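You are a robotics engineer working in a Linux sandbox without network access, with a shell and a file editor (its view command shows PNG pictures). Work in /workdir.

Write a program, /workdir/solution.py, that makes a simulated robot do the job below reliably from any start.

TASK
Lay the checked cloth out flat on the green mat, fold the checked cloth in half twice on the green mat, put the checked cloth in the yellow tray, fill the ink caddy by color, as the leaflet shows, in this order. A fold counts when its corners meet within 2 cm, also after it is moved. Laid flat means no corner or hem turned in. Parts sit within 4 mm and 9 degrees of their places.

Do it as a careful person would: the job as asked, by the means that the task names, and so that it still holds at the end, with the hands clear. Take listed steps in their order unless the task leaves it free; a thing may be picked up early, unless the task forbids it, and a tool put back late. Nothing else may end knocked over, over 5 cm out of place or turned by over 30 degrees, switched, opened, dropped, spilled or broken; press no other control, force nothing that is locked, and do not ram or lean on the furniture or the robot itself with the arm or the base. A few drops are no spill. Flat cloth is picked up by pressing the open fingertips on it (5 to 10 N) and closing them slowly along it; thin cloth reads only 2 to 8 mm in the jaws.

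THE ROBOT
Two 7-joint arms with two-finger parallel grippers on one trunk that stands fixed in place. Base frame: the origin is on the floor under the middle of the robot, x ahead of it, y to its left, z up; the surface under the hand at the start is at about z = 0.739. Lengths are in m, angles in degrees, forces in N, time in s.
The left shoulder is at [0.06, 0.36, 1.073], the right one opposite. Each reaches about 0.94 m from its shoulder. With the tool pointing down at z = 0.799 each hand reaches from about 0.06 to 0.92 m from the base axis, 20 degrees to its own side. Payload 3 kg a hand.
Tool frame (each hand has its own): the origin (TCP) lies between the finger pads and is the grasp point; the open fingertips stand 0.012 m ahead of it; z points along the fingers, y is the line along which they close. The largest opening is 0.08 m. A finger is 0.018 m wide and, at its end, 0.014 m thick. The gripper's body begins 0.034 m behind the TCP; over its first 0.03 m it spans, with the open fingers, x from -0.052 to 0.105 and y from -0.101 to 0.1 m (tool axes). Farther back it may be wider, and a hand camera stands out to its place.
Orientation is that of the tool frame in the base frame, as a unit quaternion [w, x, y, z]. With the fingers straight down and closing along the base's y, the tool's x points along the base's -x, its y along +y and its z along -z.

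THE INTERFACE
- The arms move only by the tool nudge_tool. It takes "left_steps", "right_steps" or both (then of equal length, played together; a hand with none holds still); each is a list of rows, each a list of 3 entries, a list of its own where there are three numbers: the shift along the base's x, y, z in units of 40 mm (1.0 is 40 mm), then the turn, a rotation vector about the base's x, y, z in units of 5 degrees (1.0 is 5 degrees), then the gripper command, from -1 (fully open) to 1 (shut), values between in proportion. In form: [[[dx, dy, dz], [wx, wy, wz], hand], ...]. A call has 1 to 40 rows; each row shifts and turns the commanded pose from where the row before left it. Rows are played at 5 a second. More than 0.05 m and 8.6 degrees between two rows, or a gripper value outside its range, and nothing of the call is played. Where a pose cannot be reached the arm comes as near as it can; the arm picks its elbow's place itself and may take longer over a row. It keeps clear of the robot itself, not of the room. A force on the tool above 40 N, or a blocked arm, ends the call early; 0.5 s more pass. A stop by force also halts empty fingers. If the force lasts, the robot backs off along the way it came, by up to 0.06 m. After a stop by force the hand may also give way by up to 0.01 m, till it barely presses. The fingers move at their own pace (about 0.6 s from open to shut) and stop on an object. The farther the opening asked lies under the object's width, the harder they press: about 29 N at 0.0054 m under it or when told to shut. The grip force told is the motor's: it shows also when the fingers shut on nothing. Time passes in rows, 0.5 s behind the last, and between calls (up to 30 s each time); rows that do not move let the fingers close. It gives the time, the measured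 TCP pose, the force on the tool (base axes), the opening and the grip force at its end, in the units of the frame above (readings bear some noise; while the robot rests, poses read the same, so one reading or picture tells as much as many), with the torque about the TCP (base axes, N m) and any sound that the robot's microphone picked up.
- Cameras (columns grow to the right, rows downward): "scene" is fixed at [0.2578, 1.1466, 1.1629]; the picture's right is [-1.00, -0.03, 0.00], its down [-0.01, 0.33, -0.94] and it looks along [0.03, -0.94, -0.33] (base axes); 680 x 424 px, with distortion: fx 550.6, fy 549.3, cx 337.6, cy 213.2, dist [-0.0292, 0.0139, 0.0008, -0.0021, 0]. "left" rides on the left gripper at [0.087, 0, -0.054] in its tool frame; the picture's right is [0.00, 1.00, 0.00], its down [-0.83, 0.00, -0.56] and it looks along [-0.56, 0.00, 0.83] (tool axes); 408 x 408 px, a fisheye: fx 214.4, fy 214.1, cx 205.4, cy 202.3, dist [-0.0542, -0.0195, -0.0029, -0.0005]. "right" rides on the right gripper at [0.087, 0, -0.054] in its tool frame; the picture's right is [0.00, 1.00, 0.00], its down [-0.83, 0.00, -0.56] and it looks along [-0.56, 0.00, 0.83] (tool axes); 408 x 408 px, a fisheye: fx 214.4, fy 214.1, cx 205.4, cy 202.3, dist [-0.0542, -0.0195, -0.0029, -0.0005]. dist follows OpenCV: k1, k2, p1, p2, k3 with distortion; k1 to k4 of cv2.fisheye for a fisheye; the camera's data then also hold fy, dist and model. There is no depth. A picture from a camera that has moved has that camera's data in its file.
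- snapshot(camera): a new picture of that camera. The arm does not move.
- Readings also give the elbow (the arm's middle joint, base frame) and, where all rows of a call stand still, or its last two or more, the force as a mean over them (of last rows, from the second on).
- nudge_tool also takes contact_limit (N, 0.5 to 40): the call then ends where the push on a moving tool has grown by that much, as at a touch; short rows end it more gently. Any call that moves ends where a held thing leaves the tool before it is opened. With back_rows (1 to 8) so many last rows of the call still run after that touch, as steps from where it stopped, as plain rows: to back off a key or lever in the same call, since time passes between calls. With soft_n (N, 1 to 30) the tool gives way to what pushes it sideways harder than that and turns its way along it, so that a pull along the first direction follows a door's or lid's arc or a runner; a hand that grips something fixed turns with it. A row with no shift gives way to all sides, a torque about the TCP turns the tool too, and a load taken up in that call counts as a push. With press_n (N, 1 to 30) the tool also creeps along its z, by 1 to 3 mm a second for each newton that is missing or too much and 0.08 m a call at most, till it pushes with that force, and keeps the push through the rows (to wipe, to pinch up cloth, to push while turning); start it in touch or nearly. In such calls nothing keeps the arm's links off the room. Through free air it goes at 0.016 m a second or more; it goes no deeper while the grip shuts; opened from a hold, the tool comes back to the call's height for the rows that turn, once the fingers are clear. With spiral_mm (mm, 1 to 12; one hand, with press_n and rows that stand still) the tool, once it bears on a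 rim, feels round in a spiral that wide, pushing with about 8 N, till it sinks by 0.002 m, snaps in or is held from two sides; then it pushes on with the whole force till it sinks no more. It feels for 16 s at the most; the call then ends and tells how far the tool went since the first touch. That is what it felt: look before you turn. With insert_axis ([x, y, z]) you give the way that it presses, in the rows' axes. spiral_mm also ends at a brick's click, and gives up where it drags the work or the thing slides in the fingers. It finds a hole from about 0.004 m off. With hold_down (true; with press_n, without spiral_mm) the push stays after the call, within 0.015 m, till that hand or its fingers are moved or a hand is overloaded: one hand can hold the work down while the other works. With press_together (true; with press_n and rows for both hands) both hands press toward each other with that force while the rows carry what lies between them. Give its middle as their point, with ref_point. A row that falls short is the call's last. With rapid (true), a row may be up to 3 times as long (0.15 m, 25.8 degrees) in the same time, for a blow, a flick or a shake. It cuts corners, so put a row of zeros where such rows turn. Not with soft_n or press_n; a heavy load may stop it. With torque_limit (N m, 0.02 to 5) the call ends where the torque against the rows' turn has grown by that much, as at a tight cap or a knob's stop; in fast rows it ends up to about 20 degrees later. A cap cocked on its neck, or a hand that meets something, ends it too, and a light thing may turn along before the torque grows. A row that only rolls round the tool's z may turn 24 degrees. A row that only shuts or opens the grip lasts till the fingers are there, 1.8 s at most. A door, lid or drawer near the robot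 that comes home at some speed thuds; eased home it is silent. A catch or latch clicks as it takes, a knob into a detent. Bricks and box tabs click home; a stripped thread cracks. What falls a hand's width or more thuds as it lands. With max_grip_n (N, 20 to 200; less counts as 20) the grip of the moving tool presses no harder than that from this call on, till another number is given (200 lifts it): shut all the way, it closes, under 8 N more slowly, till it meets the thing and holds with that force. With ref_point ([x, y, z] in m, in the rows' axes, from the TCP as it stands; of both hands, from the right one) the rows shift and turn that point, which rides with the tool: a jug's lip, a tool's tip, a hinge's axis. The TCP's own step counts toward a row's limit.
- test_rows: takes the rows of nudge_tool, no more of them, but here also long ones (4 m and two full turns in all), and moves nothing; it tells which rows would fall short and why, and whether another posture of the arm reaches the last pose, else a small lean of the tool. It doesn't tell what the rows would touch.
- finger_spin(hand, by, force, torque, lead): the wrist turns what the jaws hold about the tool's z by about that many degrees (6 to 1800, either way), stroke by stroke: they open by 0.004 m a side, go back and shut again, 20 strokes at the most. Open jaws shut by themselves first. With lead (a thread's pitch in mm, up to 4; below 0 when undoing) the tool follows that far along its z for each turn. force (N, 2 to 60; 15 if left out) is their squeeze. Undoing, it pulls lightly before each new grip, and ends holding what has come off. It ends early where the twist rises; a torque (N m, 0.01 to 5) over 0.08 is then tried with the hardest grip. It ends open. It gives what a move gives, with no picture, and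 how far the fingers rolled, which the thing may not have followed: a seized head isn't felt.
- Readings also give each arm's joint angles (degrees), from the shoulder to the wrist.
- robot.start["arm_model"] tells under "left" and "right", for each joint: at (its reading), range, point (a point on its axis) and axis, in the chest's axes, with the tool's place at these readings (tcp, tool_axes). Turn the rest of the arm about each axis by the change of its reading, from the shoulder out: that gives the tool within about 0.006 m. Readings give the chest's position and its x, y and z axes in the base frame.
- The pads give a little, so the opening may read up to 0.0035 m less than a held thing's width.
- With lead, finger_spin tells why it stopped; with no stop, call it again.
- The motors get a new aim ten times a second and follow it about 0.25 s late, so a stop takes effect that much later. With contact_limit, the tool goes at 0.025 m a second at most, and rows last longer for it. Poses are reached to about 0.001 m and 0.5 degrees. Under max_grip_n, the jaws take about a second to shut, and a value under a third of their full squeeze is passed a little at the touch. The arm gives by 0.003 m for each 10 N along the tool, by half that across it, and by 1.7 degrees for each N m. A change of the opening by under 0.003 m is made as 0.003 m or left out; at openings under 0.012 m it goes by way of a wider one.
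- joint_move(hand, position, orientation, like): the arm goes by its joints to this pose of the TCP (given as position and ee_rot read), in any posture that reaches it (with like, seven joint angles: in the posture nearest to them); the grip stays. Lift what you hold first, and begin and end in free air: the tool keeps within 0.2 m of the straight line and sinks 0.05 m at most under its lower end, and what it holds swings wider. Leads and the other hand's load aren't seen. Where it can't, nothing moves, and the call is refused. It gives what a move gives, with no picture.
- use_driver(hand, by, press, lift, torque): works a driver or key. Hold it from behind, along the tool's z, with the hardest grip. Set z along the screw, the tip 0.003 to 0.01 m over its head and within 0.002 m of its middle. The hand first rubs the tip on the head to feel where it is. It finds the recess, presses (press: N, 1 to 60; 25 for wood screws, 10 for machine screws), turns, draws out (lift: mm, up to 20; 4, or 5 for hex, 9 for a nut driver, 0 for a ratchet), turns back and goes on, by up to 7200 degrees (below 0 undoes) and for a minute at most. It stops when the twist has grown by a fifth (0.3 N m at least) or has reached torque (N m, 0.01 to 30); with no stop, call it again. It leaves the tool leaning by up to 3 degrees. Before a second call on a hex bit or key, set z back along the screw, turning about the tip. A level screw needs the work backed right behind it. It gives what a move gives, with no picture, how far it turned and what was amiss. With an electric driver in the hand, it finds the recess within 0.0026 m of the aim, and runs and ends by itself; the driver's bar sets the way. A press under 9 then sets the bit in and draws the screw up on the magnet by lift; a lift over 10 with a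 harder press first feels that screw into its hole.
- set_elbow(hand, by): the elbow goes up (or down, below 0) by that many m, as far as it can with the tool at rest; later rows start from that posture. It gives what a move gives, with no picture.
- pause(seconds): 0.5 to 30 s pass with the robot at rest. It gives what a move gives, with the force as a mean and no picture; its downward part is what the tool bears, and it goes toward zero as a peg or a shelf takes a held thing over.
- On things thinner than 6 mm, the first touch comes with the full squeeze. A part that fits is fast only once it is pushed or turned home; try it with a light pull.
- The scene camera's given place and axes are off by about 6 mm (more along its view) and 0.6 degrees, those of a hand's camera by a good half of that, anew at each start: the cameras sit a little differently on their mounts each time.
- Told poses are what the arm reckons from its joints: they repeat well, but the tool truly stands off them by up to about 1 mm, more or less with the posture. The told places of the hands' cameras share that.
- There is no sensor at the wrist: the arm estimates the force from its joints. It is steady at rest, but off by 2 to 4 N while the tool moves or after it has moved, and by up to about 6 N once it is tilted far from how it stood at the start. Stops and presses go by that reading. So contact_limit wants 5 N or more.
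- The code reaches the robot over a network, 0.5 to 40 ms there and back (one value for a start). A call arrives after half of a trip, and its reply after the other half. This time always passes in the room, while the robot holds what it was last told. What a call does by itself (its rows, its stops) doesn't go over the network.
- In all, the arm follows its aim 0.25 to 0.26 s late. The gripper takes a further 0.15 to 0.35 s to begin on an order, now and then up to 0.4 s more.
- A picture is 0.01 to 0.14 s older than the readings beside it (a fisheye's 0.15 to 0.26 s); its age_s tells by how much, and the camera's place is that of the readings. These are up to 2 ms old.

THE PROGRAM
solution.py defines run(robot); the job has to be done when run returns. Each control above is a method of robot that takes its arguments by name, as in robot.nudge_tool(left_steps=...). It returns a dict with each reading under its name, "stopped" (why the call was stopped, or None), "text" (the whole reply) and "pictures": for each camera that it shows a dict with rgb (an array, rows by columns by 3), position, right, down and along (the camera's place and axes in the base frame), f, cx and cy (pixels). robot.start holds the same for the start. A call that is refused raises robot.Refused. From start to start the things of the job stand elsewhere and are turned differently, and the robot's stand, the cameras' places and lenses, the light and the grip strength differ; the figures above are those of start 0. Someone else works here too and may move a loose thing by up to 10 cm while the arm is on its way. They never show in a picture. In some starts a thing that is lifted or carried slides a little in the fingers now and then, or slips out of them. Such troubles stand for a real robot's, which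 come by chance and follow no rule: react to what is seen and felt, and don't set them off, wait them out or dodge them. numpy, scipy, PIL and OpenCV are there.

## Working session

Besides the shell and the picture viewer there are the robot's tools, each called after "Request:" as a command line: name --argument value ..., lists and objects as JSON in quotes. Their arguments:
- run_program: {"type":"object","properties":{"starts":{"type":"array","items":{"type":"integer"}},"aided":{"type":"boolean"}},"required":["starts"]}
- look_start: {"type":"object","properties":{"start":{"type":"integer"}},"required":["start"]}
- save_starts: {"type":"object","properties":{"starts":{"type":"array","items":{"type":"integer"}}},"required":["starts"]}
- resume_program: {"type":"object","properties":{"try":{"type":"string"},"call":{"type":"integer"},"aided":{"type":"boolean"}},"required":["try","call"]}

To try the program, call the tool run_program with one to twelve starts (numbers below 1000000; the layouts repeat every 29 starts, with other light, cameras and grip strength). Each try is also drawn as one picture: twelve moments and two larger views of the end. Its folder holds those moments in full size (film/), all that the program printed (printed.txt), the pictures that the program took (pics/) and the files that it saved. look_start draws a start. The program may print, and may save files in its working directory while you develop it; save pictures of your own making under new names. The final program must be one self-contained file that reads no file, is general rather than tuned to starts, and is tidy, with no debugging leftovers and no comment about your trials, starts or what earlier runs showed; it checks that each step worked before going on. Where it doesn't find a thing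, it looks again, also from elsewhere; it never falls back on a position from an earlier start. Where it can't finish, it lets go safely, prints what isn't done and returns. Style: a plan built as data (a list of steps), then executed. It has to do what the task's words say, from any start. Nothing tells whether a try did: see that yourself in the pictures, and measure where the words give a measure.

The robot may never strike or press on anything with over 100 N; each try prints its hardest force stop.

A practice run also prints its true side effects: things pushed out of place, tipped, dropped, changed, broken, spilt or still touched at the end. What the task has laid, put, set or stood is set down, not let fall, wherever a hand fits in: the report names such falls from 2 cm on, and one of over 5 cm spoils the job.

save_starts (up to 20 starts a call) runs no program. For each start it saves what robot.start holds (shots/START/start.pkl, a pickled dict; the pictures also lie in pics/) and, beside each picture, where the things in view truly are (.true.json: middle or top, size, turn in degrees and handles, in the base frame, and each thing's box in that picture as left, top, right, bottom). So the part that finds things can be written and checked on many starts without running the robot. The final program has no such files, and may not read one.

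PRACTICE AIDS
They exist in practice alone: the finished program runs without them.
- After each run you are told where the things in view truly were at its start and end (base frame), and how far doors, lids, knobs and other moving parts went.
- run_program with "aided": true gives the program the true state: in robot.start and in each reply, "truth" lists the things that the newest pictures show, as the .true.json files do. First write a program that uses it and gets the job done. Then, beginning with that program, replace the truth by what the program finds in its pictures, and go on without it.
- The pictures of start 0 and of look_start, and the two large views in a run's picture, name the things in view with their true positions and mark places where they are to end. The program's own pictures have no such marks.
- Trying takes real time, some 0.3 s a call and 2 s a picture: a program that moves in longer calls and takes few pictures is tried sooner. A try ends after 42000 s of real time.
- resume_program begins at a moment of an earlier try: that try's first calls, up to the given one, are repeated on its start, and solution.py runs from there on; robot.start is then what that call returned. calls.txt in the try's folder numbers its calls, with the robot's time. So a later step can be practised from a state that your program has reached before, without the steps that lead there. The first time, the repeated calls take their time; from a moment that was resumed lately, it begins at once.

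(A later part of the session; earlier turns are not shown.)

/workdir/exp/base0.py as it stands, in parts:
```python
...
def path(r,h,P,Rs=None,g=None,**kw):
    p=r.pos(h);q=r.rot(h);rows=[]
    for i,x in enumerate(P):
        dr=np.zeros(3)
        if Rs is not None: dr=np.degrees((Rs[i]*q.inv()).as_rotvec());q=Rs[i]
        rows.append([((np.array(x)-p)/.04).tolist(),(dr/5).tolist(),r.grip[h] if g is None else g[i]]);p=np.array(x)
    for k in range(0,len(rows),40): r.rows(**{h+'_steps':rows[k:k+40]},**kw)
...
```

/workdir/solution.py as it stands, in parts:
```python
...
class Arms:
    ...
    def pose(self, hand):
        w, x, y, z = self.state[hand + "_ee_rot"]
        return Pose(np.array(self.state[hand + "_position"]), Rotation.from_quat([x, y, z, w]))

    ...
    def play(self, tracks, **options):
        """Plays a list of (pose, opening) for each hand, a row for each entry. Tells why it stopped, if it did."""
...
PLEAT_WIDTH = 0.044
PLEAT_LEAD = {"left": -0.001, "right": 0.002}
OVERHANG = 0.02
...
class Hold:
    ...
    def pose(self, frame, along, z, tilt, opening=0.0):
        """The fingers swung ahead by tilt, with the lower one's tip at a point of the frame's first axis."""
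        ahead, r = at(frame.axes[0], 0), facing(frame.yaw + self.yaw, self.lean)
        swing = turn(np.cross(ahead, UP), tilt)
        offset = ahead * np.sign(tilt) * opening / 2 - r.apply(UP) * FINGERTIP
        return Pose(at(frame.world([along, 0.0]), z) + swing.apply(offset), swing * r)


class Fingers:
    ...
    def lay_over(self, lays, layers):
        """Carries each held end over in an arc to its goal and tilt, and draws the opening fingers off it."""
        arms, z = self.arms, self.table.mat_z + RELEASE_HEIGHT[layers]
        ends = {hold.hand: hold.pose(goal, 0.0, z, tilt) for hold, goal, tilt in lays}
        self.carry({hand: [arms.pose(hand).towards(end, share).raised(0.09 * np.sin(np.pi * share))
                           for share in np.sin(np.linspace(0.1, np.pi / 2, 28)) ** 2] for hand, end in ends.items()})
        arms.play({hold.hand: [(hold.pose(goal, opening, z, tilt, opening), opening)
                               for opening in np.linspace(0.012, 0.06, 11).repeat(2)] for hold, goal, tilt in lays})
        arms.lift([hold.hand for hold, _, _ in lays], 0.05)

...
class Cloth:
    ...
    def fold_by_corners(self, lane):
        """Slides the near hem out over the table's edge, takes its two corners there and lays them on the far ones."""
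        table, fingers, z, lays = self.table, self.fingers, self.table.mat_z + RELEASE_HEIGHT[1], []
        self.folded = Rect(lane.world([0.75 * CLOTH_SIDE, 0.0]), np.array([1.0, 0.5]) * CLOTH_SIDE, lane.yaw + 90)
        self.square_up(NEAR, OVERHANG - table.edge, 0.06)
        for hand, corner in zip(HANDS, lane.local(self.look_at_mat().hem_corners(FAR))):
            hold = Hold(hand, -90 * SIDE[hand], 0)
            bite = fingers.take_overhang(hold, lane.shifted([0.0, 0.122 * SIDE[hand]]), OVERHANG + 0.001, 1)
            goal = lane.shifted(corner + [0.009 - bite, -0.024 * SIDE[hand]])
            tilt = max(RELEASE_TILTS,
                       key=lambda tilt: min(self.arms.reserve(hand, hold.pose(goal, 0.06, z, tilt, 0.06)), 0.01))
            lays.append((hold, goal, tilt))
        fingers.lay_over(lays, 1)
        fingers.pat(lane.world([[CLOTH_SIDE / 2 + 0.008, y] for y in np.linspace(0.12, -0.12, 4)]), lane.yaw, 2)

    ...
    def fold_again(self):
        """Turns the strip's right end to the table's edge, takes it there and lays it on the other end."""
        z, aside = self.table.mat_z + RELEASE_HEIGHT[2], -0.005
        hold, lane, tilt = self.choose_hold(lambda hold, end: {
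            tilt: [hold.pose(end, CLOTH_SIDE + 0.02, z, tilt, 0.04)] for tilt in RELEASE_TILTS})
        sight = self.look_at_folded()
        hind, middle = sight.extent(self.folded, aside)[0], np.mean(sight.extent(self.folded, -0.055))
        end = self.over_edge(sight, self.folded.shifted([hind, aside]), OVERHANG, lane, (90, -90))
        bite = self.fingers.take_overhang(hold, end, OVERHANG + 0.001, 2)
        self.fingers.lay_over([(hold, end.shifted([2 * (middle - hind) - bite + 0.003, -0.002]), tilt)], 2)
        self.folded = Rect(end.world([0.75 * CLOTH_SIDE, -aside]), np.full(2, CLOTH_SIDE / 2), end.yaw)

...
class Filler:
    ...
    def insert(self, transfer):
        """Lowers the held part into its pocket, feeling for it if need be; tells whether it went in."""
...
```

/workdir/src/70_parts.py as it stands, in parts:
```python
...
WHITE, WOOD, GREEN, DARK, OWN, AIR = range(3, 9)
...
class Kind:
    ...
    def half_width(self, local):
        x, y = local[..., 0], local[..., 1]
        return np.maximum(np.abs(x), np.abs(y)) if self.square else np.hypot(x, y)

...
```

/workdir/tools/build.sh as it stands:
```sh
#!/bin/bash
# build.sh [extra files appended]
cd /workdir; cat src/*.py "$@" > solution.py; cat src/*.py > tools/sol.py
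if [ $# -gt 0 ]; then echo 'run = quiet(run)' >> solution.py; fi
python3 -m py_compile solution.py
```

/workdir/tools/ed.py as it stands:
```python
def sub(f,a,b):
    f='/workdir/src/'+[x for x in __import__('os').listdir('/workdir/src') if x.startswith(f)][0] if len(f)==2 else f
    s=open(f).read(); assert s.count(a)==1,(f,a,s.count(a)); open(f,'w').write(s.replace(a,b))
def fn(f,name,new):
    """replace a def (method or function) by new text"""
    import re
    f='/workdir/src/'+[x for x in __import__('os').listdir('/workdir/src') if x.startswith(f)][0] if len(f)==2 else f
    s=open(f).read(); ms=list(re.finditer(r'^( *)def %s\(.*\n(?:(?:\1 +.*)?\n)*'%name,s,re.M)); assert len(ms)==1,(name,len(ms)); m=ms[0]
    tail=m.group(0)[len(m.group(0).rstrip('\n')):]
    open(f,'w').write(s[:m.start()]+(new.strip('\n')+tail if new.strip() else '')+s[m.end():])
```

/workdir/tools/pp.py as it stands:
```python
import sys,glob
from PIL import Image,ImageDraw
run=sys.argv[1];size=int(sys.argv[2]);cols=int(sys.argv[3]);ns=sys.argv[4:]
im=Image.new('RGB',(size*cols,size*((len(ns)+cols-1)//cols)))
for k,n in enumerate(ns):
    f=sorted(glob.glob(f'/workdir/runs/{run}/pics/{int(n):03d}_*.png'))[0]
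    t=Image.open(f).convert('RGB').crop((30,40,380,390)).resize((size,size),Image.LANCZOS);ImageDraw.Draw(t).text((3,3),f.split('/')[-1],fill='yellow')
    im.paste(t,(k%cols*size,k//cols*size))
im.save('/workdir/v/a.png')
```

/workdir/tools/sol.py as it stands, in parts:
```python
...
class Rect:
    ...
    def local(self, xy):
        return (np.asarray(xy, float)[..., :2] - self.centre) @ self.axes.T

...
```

```bash
cd /workdir && python3 - <<'EOF'
import sys; sys.path.insert(0,'tools')
from ed import *
sub('60','''        """Carries each held end over in an arc to its goal and tilt, and draws the opening fingers off it."""''','''        """Carries each held end over in an arc to its goal and tilt, lets go at rest and draws the fingers off it."""''')
sub('60','''for hand, end in ends.items()})
        arms.play({hold.hand: [(hold.pose(goal, opening''','''for hand, end in ends.items()})
        arms.play({hand: [(end, 0.012)] * 4 for hand, end in ends.items()})
        arms.play({hold.hand: [(hold.pose(goal, opening''')
sub('66','- bite + 0.003, -0.002]','- bite + 0.005, -0.002]')
sub('66','[0.009 - bite,','[0.011 - bite,')
sub('60','{"left": -0.001, "right": 0.002}','{"left": -0.0025, "right": 0.001}')
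EOF
tools/build.sh; awk 'length>120' solution.py; sed -n '/^class Kind/,/^class [A-JL-Z]/p' src/70_parts.py; sed -n 1,/^class/p src/70_parts.py; cat tools/t402.py
```

```text
class Kind:
    """A part's shape about its middle. The profile runs from the foot up: height, half width, paint up to there."""

    def __init__(self, name, row, grip, profile, square=False):
        self.name, self.row, self.square = name, row, square
        levels, self.halves, paints = np.array(profile).T
        self.height, self.width = levels[-1], 2 * self.halves.max()
        self.levels, self.grip, self.paints = levels - self.height / 2, grip - self.height / 2, paints.astype(int)
        around = heading(np.arange(0, 360, 22.5)).T
        around /= self.half_width(around)[:, None]
        self.surface = np.concatenate([at(around * self.width_at(level) / 2, level)
                                       for level in np.linspace(self.levels[0], self.levels[-1], 8)])
        self.radius = np.linalg.norm(self.surface, axis=1).max()
        self.waist = self.width if square else self.width_at(self.grip)
        self.steady_tilt = 0.9 * angle_of([self.height, self.width])

    def width_at(self, level):
        return 2 * np.interp(level, self.levels, self.halves, 0, 0)

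    def half_width(self, local):
        x, y = local[..., 0], local[..., 1]
        return np.maximum(np.abs(x), np.abs(y)) if self.square else np.hypot(x, y)

    def contains(self, local):
        return self.half_width(local) < self.width_at(local[..., 2]) / 2

    def paint_at(self, local):
        paints = self.paints[np.clip(np.searchsorted(self.levels, local[..., 2]), 0, len(self.levels) - 1)]
        if self.square:
            paints[(local[..., 2] > 0) & (np.abs(np.hypot(local[..., 0], local[..., 1]) - RING_RADIUS) < 0.002)] = WHITE
        return np.where(self.contains(local), paints, AIR)

    def rest_height(self, r):
        return -r.apply(self.surface)[:, 2].min()

    def standing(self):
        return [turn(UP, yaw) for yaw in range(0, 90 if self.square else 1, 15)]

    def fallen(self, propped):
        tilts = {90: 360, 180: 90} if self.square else {92: 360, 62: 360 * propped, 112: 360 * propped}
        return [turn(UP, yaw) * turn([0, 1, 0], tilt) for tilt, period in tilts.items() for yaw in range(0, period, 20)]


REFILL = Kind("refill", row=0.054, grip=0.029, profile=[
    (0, 0.011, OWN), (0.011, 0.011, OWN), (0.026, 0.011, WHITE), (0.0335, 0.011, OWN), (0.039, 0.007, OWN),
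    (0.0495, 0.007, WHITE), (0.060, 0.0025, WHITE)])
DAUBER = Kind("dauber", row=0.004, grip=0.038, profile=[
    (0, 0.014, OWN), (0.0065, 0.014, OWN), (0.0115, 0.014, WOOD), (0.019, 0.0085, WOOD), (0.0335, 0.011, OWN),
    (0.045, 0.011, OWN), (0.052, 0.006, OWN)])
CUBE = Kind("cube", row=-0.051, grip=0.0245, square=True, profile=[
    (0, 0.016, DARK), (0.007, 0.0165, DARK), (0.018, 0.0165, OWN), (0.021, 0.015, OWN)])
KINDS = (REFILL, DAUBER, CUBE)


@dataclass(eq=False)
class Part:


# ---------------------------------------------------------------- seeing the caddy and its parts

COLOURS = ("pink", "yellow", "blue")
WHITE, WOOD, GREEN, DARK, OWN, AIR = range(3, 9)
USUAL_PAINTS = np.array([[200, 125, 150], [180, 150, 30], [40, 60, 130], [160, 160, 160], [135, 100, 68],
                         [55, 110, 75]], np.float32)
CADDY_SIZE = np.array([0.158, 0.17])
CADDY_HEIGHT = 0.022
POCKET_DEPTH = 0.009
COLUMNS = (0.054, 0.0, -0.054)
BAR_ROWS = (0.0305, -0.0225)
BAR_SIZE = np.array([0.008, 0.032])
RING_RADIUS = 0.0068
FINE, COARSE = 0.0005, 0.0012


class Kind:
from rp import *
run='175_start402'
t,f,c=replay(run,Rect(np.array([0.544,0.116]),MAT_SIZE,-3.0),0.745,215)
print(c.rect)
P=c.parts;p=P[6];c.seated=[q for q in P if q is not p]
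for q in c.seated: q.pose=c.seat_of(q)
nums=[int(n.split('_')[0]) for n in names(run)]
for a,b in ((566,621),(633,690),(701,716),(733,785),(790,844),(850,898),(904,952),(960,1016)):
    views=[c.view(pic(run,n,t)) for n in nums if a<n<=b]
    c.follow(views[0]);xy=c.rect.world(p.pocket);near=c.nearest(views,p,xy)
    out=[]
    for floor in (c.top-POCKET_DEPTH,c.top):
        m=best_match(near,p,p.kind.standing()+p.kind.fallen(True),xy,floor,0.025,COARSE);m=refined(near,p,m,floor,COARSE)
        out.append('%s tilt %.0f paint %.2f outl %.2f'%(np.round(1000*(c.rect.local(m.pose.p)-p.pocket)),replace(p,pose=m.pose).tilt,m.paint,m.outline))
    print(a,b,len(views),out,len(c.candidates(views[:3],0,0.22)))
```

```bash
cd /workdir && sed -n '/^class View/,/^def refined/p' src/70_parts.py | head -130; cd tools && (time python3 t402.py) 2>&1 | tail -12
```

```text
class View:
    """A picture read as paints: for each pixel, how much it looks like each of them or like its surroundings."""

    def __init__(self, picture, palette):
        self.picture = picture
        balance = palette[WHITE].mean() / palette[WHITE]
        rgb = cv2.GaussianBlur(picture.rgb, (0, 0), 0.7) * balance
        self.tones = np.log(rgb + 20, dtype=np.float32)
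        shades, pure = chroma(rgb), chroma(palette * balance)[:, None, None]
        strength = np.clip((shades * pure).sum(-1) / ((pure ** 2).sum(-1) + 1e-6), 0.75, 1.4)
        surroundings = chroma(cv2.medianBlur(picture.rgb.astype(np.uint8), 141) * balance)
        distances = ((shades - np.concatenate([strength[..., None] * pure, surroundings[None]])) ** 2).sum(-1)
        dark = np.clip(2.5 - 12 * rgb.max(-1) / np.percentile(rgb[picture.clear > 0], 85), 0, 1)
        *looks, plain = np.exp((distances.min(0) - distances) / 0.025) * (1 - dark)
        self.looks, self.plain = np.array([*looks, dark], np.float16), plain.astype(np.float32)
        self.free, self.expected = picture.clear, self.plain

    def without(self, others):
        """Leaves out what other parts cover."""
        free = np.ones(self.plain.shape, np.uint8)
        for part in others:
            cv2.fillConvexPoly(free, cv2.convexHull(np.round(self.picture.pixels(part.surface())).astype(np.int32)), 0)
        self.free = cv2.erode(free, None, iterations=2) * self.picture.clear
        return self

    def expect_bare(self, table, caddy):
        """Notes how well the bare table, the mat and the empty caddy explain each pixel."""
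        pixels = np.stack(np.indices(self.plain.shape)[::-1], -1)
        paints = caddy_paints(caddy.local(self.picture.on_level(pixels, table.z + CADDY_HEIGHT)))
        ground = self.picture.on_level(pixels, table.z)
        paints[(paints == WHITE) & (caddy.inset(ground) > 0)] = WOOD
        paints[(paints == WHITE) & (table.mat.inset(ground) > 0)] = GREEN
        self.expected = np.maximum(np.take_along_axis(self.looks, paints[None], 0)[0], self.plain)
        return self

    def gain(self, paint):
        """How much better this paint explains each pixel than what is expected there."""
        return (self.looks[paint] - self.expected) * self.free

    def read(self, image, points):
        pixels = self.picture.pixels(points).astype(np.float32)
        return cv2.remap(image.astype(np.float32), pixels, None, cv2.INTER_LINEAR)

    def blots(self, colour, z):
        """The spots of the level z where this colour shows and is not expected."""
        found = ndimage.binary_opening(self.gain(colour) > 0.4)
        _, _, stats, middles = cv2.connectedComponentsWithStats(found.astype(np.uint8))
        spots = self.picture.on_level(middles[1:][stats[1:, cv2.CC_STAT_AREA] > 40], z)
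        return spots[np.linalg.norm(spots - self.picture.eye, axis=1) < 1.45 * (self.picture.eye[2] - z), :2]

    def ring_contrast(self, top):
        """How much paler than its inside and outside the ring on a cube's lid shows, at best, near that point."""
        middles = Grid(Rect(top[:2], np.full(2, 0.011), 0.0), 0.001).xy.reshape(-1, 1, 2)
        around, paleness = heading(np.arange(0, 360, 15)).T, self.tones.min(-1)
        inside, ring, outside = (self.read(paleness, at(middles + around * RING_RADIUS * k, top[2]))
                                 for k in (0.2, 1, 1.8))
        return np.median(ring - np.maximum(inside, outside), 1).max()

    def likeness(self, caddy, z):
        """How well the wood and the paints that show at this place of the caddy agree with its pattern; 1 at best."""
        xy = Grid(Rect(caddy.centre, CADDY_SIZE + 0.02, caddy.yaw), 0.002).xy
        free, paints = self.read(self.free, at(xy, z)) > 0.5, caddy_paints(caddy.local(xy))
        seen = np.array([self.read(self.looks[paint], at(xy, z))[free] for paint in range(GREEN)])
        pattern = np.array([paints[free] == paint for paint in range(GREEN)], float)
        seen, pattern = (unit(np.ravel(one - one.sum(1, keepdims=True) / (free.sum() + 1))) for one in (seen, pattern))
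        return seen @ pattern

    def fit_caddy(self, caddy, z):
        """The caddy's place near the given one, and the lesser share of its lengthwise and crosswise edges seen."""
        grid = Grid(Rect(caddy.centre, CADDY_SIZE + 0.022, caddy.yaw), FINE)
        free = self.read(self.free, at(grid.xy, z))
        edges = edge_field(self.read(self.tones, at(grid.xy, z)), 0.08) * free[..., None]
        fits = []
        for swing in np.arange(-3, 3.1, 0.5):
            shares = np.array([cv2.matchTemplate(edges, lines, cv2.TM_CCORR)
                               / (cv2.matchTemplate(free, np.linalg.norm(lines, axis=-1), cv2.TM_CCORR) + 25)
                               for lines in caddy_edges(swing)])
            both = shares.mean(0)
            peak = ndimage.center_of_mass(np.exp((both - both.max()) / 0.02))
            moved = Rect(caddy.world((peak - (np.array(both.shape) - 1) / 2) * FINE), CADDY_SIZE, caddy.yaw + swing)
            fits.append((both.max(), moved, shares.min(0).flat[both.argmax()]))
        return max(fits, key=lambda fit: fit[0])[1:]


class Window:
    """A small square of a view about a point, in which a part's drawing is tried at many places at once."""

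    def __init__(self, view, colour, centre, half, cell):
        self.eye, self.centre, self.cell = view.picture.eye, centre, cell
        self.along = unit(centre - self.eye)
        across = unit(np.cross(self.along, view.picture.axes[:, 1]))
        self.axes = np.array([across, np.cross(self.along, across)])
        points = self.points(half)
        self.free = view.read(view.free, points)
        self.gains = {paint: view.read(view.gain(colour if paint == OWN else paint), points)
                      for paint in (OWN, WOOD, DARK)}
        self.blur = max(0.7, np.linalg.norm(centre - self.eye) / view.picture.focal[0] / cell)
        self.edges = edge_field(view.read(view.tones, points), 0.05 / self.blur) * self.free[..., None]

    def points(self, half):
        steps = np.arange(-round(half / self.cell), round(half / self.cell) + 1) * self.cell
        return self.centre + np.stack(np.meshgrid(steps, steps, indexing="ij"), -1) @ self.axes

    def drawing(self, kind, r):
        """The paints that the part would show at the window's centre."""
        points = self.points(kind.radius + 0.003)
        rays = (points - self.eye) / np.linalg.norm(self.centre - self.eye) @ r.as_matrix()
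        points = (points - self.centre) @ r.as_matrix()
        depths = np.full(points.shape[:2] + (1,), kind.radius)
        extent = r.apply(kind.surface) @ self.along
        for depth in np.arange(extent.max(), extent.min() - self.cell, -self.cell):
            depths[kind.contains(points + depth * rays)] = depth
        return kind.paint_at(points + depths * rays)

    def evidence(self, part, r, middles):
        """For each place of the part's middle: painted area borne out and in view, outline borne out and in view."""
        paints = self.drawing(part.kind, r)
        masks = {paint: (paints == paint).astype(np.float32) for paint in (OWN, WOOD, DARK, WHITE, AIR)}
        lines = edge_field(cv2.GaussianBlur(np.dstack(list(masks.values())), (0, 0), self.blur), 1 / self.blur)

        def tried(image, pattern):
            return cv2.matchTemplate(image, pattern, cv2.TM_CCORR) * self.cell ** 2

        painted = sum(tried(gain, masks[paint]) for paint, gain in self.gains.items())
        totals = [painted, tried(self.free, masks[OWN] + masks[WOOD] + masks[DARK]),
                  tried(self.edges, lines), tried(self.free, np.linalg.norm(lines, axis=-1))]
        rays = middles - self.eye
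        shifts = rays * ((self.centre - self.eye) @ self.along / (rays @ self.along))[:, None] @ self.axes.T
        index = shifts / self.cell + (len(painted) - 1) / 2
        return np.array([ndimage.map_coordinates(total, index.T, order=1, mode="nearest") for total in totals])
566 621 25 ['[2. 3.] tilt 0 paint 0.15 outl 0.52', '[1. 1.] tilt 0 paint 0.17 outl 0.52'] 7
633 690 26 ['[2. 3.] tilt 0 paint 0.18 outl 0.53', '[2. 2.] tilt 0 paint 0.21 outl 0.51'] 5
701 716 6 ['[2. 2.] tilt 0 paint 0.13 outl 0.40', '[2. 3.] tilt 0 paint 0.21 outl 0.49'] 7
733 785 24 ['[  6. -12.] tilt 180 paint -0.09 outl 0.58', '[  4. -13.] tilt 180 paint -0.13 outl 0.64'] 2
790 844 24 ['[  6. -12.] tilt 180 paint -0.07 outl 0.69', '[  3. -12.] tilt 180 paint -0.12 outl 0.64'] 2
850 898 22 ['[  6. -11.] tilt 180 paint -0.09 outl 0.55', '[  4. -12.] tilt 180 paint -0.13 outl 0.59'] 3
904 952 22 ['[  6. -11.] tilt 180 paint -0.10 outl 0.55', '[  4. -12.] tilt 180 paint -0.14 outl 0.58'] 4
960 1016 25 ['[  7. -13.] tilt 180 paint -0.07 outl 0.68', '[  4. -13.] tilt 180 paint -0.11 outl 0.64'] 6

real	1m11.718s
user	1m9.577s
sys	0m0.995s
```

```bash
cd /workdir && cp src/70_parts.py /tmp/70_before.py && python3 - <<'EOF'
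import sys; sys.path.insert(0,'tools')
from ed import *
sub('70','''RING_RADIUS) < 0.002)] = WHITE
''','''RING_RADIUS) < 0.002)] = WHITE
            paints[(local[..., 2] < 0) & (self.half_width(local) < SHEEN_HALF_WIDTH)] = WHITE
''')
sub('70','RING_RADIUS = 0.0068\n','RING_RADIUS = 0.0068\nSHEEN_HALF_WIDTH = 0.014\n')
EOF
tools/build.sh; grep -n "\.paint\b" src/70_parts.py src/80_caddy.py; sed -n '/^class Match/,/^def refined/p' src/70_parts.py; cd tools && (time python3 t402.py) 2>&1 | tail -12; cd ..; python3 tools/pp.py 175_start402 400 4 $(ls runs/175_start402/pics | grep png | cut -d_ -f1 | awk '$1+0>790 && $1+0<=844' | sed -n '1p;3p;5p;8p' | sed 's/^0*//')
```

```text
src/70_parts.py:303:        return 0.3 * self.paint + self.outline
src/70_parts.py:318:        matches.append(Match(Pose(middles[k], r), tries.paint[k], tries.outline[k]))
src/80_caddy.py:158:        for part, match in sorted(offers, key=lambda offer: -offer[1].outline - paint_weight * offer[1].paint):
src/80_caddy.py:160:            if part.pose is None and not taken and match.paint > least_paint and match.outline > least_outline:
src/80_caddy.py:205:        return match.outline + 0.15 * match.paint > 0.32
class Match:
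    """How well a pose explains the pictures: the shares of the part's paint and of its outline that they bear out."""
    pose: Pose
    paint: float
    outline: float

    @property
    def score(self):
        return 0.3 * self.paint + self.outline


def best_match(views, part, turns, xy, floor, reach, cell):
    """The best of the part's poses that rest on the floor within reach of xy, turned in one of the given ways."""
    spots = Grid(Rect(xy, np.full(2, 2 * reach), 0.0), 0.7 * cell).xy.reshape(-1, 2)
    centre = at(xy, floor + part.kind.rest_height(turns[0]))
    windows = [Window(view, part.colour, centre, part.kind.radius + 1.5 * reach + 0.008, cell) for view in views]
    windows = [window for window in windows if window.free.mean() > 0.1] or windows[:1]
    matches = []
    for r in turns:
        middles = at(spots, floor + part.kind.rest_height(r))
        area, shown, outline, drawn = sum(window.evidence(part, r, middles) for window in windows)
        tries = Match(None, area / (shown + 5e-5), outline / (drawn + 5e-6))
        k = tries.score.argmax()
        matches.append(Match(Pose(middles[k], r), tries.paint[k], tries.outline[k]))
    return max(matches, key=lambda match: match.score)


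def refined(views, part, match, floor, cell):
566 621 25 ['[2. 3.] tilt 0 paint 0.15 outl 0.52', '[1. 1.] tilt 0 paint 0.17 outl 0.52'] 7
633 690 26 ['[2. 3.] tilt 0 paint 0.18 outl 0.53', '[2. 2.] tilt 0 paint 0.21 outl 0.51'] 5
701 716 6 ['[2. 2.] tilt 0 paint 0.13 outl 0.40', '[2. 3.] tilt 0 paint 0.21 outl 0.49'] 7
733 785 24 ['[  5. -12.] tilt 180 paint -0.15 outl 0.41', '[  3. -13.] tilt 180 paint -0.32 outl 0.56'] 2
790 844 24 ['[  5. -12.] tilt 180 paint -0.05 outl 0.44', '[  3. -12.] tilt 180 paint -0.25 outl 0.55'] 2
850 898 22 ['[  6. -11.] tilt 180 paint -0.15 outl 0.42', '[  4. -12.] tilt 180 paint -0.27 outl 0.52'] 3
904 952 22 ['[  6. -11.] tilt 180 paint -0.18 outl 0.44', '[  4. -12.] tilt 180 paint -0.32 outl 0.53'] 4
960 1016 25 ['[  6. -14.] tilt 180 paint -0.05 outl 0.46', '[  4. -13.] tilt 180 paint -0.23 outl 0.55'] 6

real	1m3.616s
user	1m4.154s
sys	0m0.767s
```

View /workdir/v/a.png

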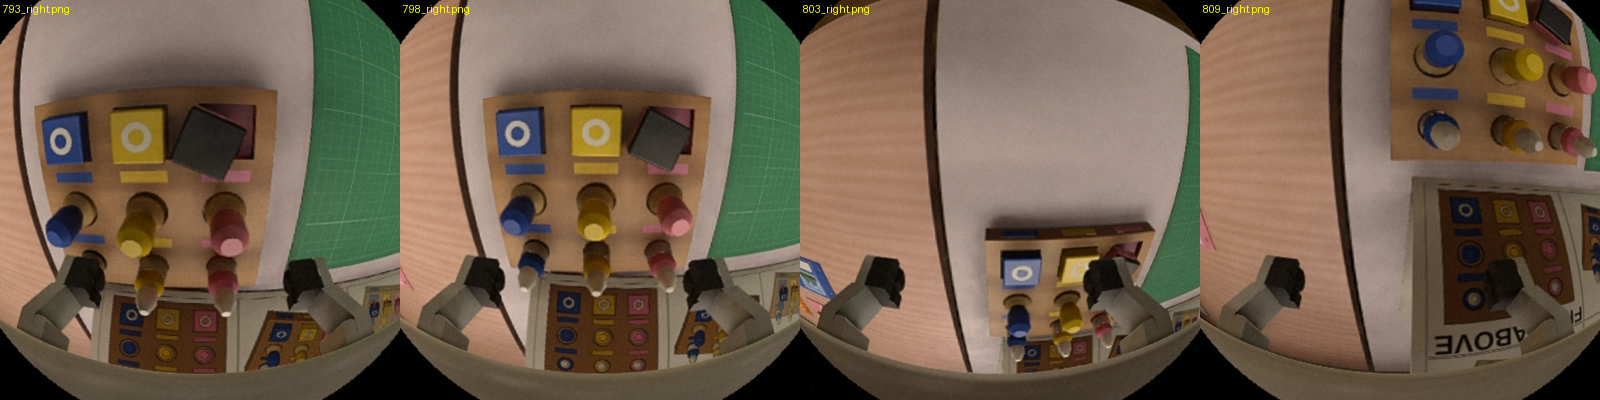

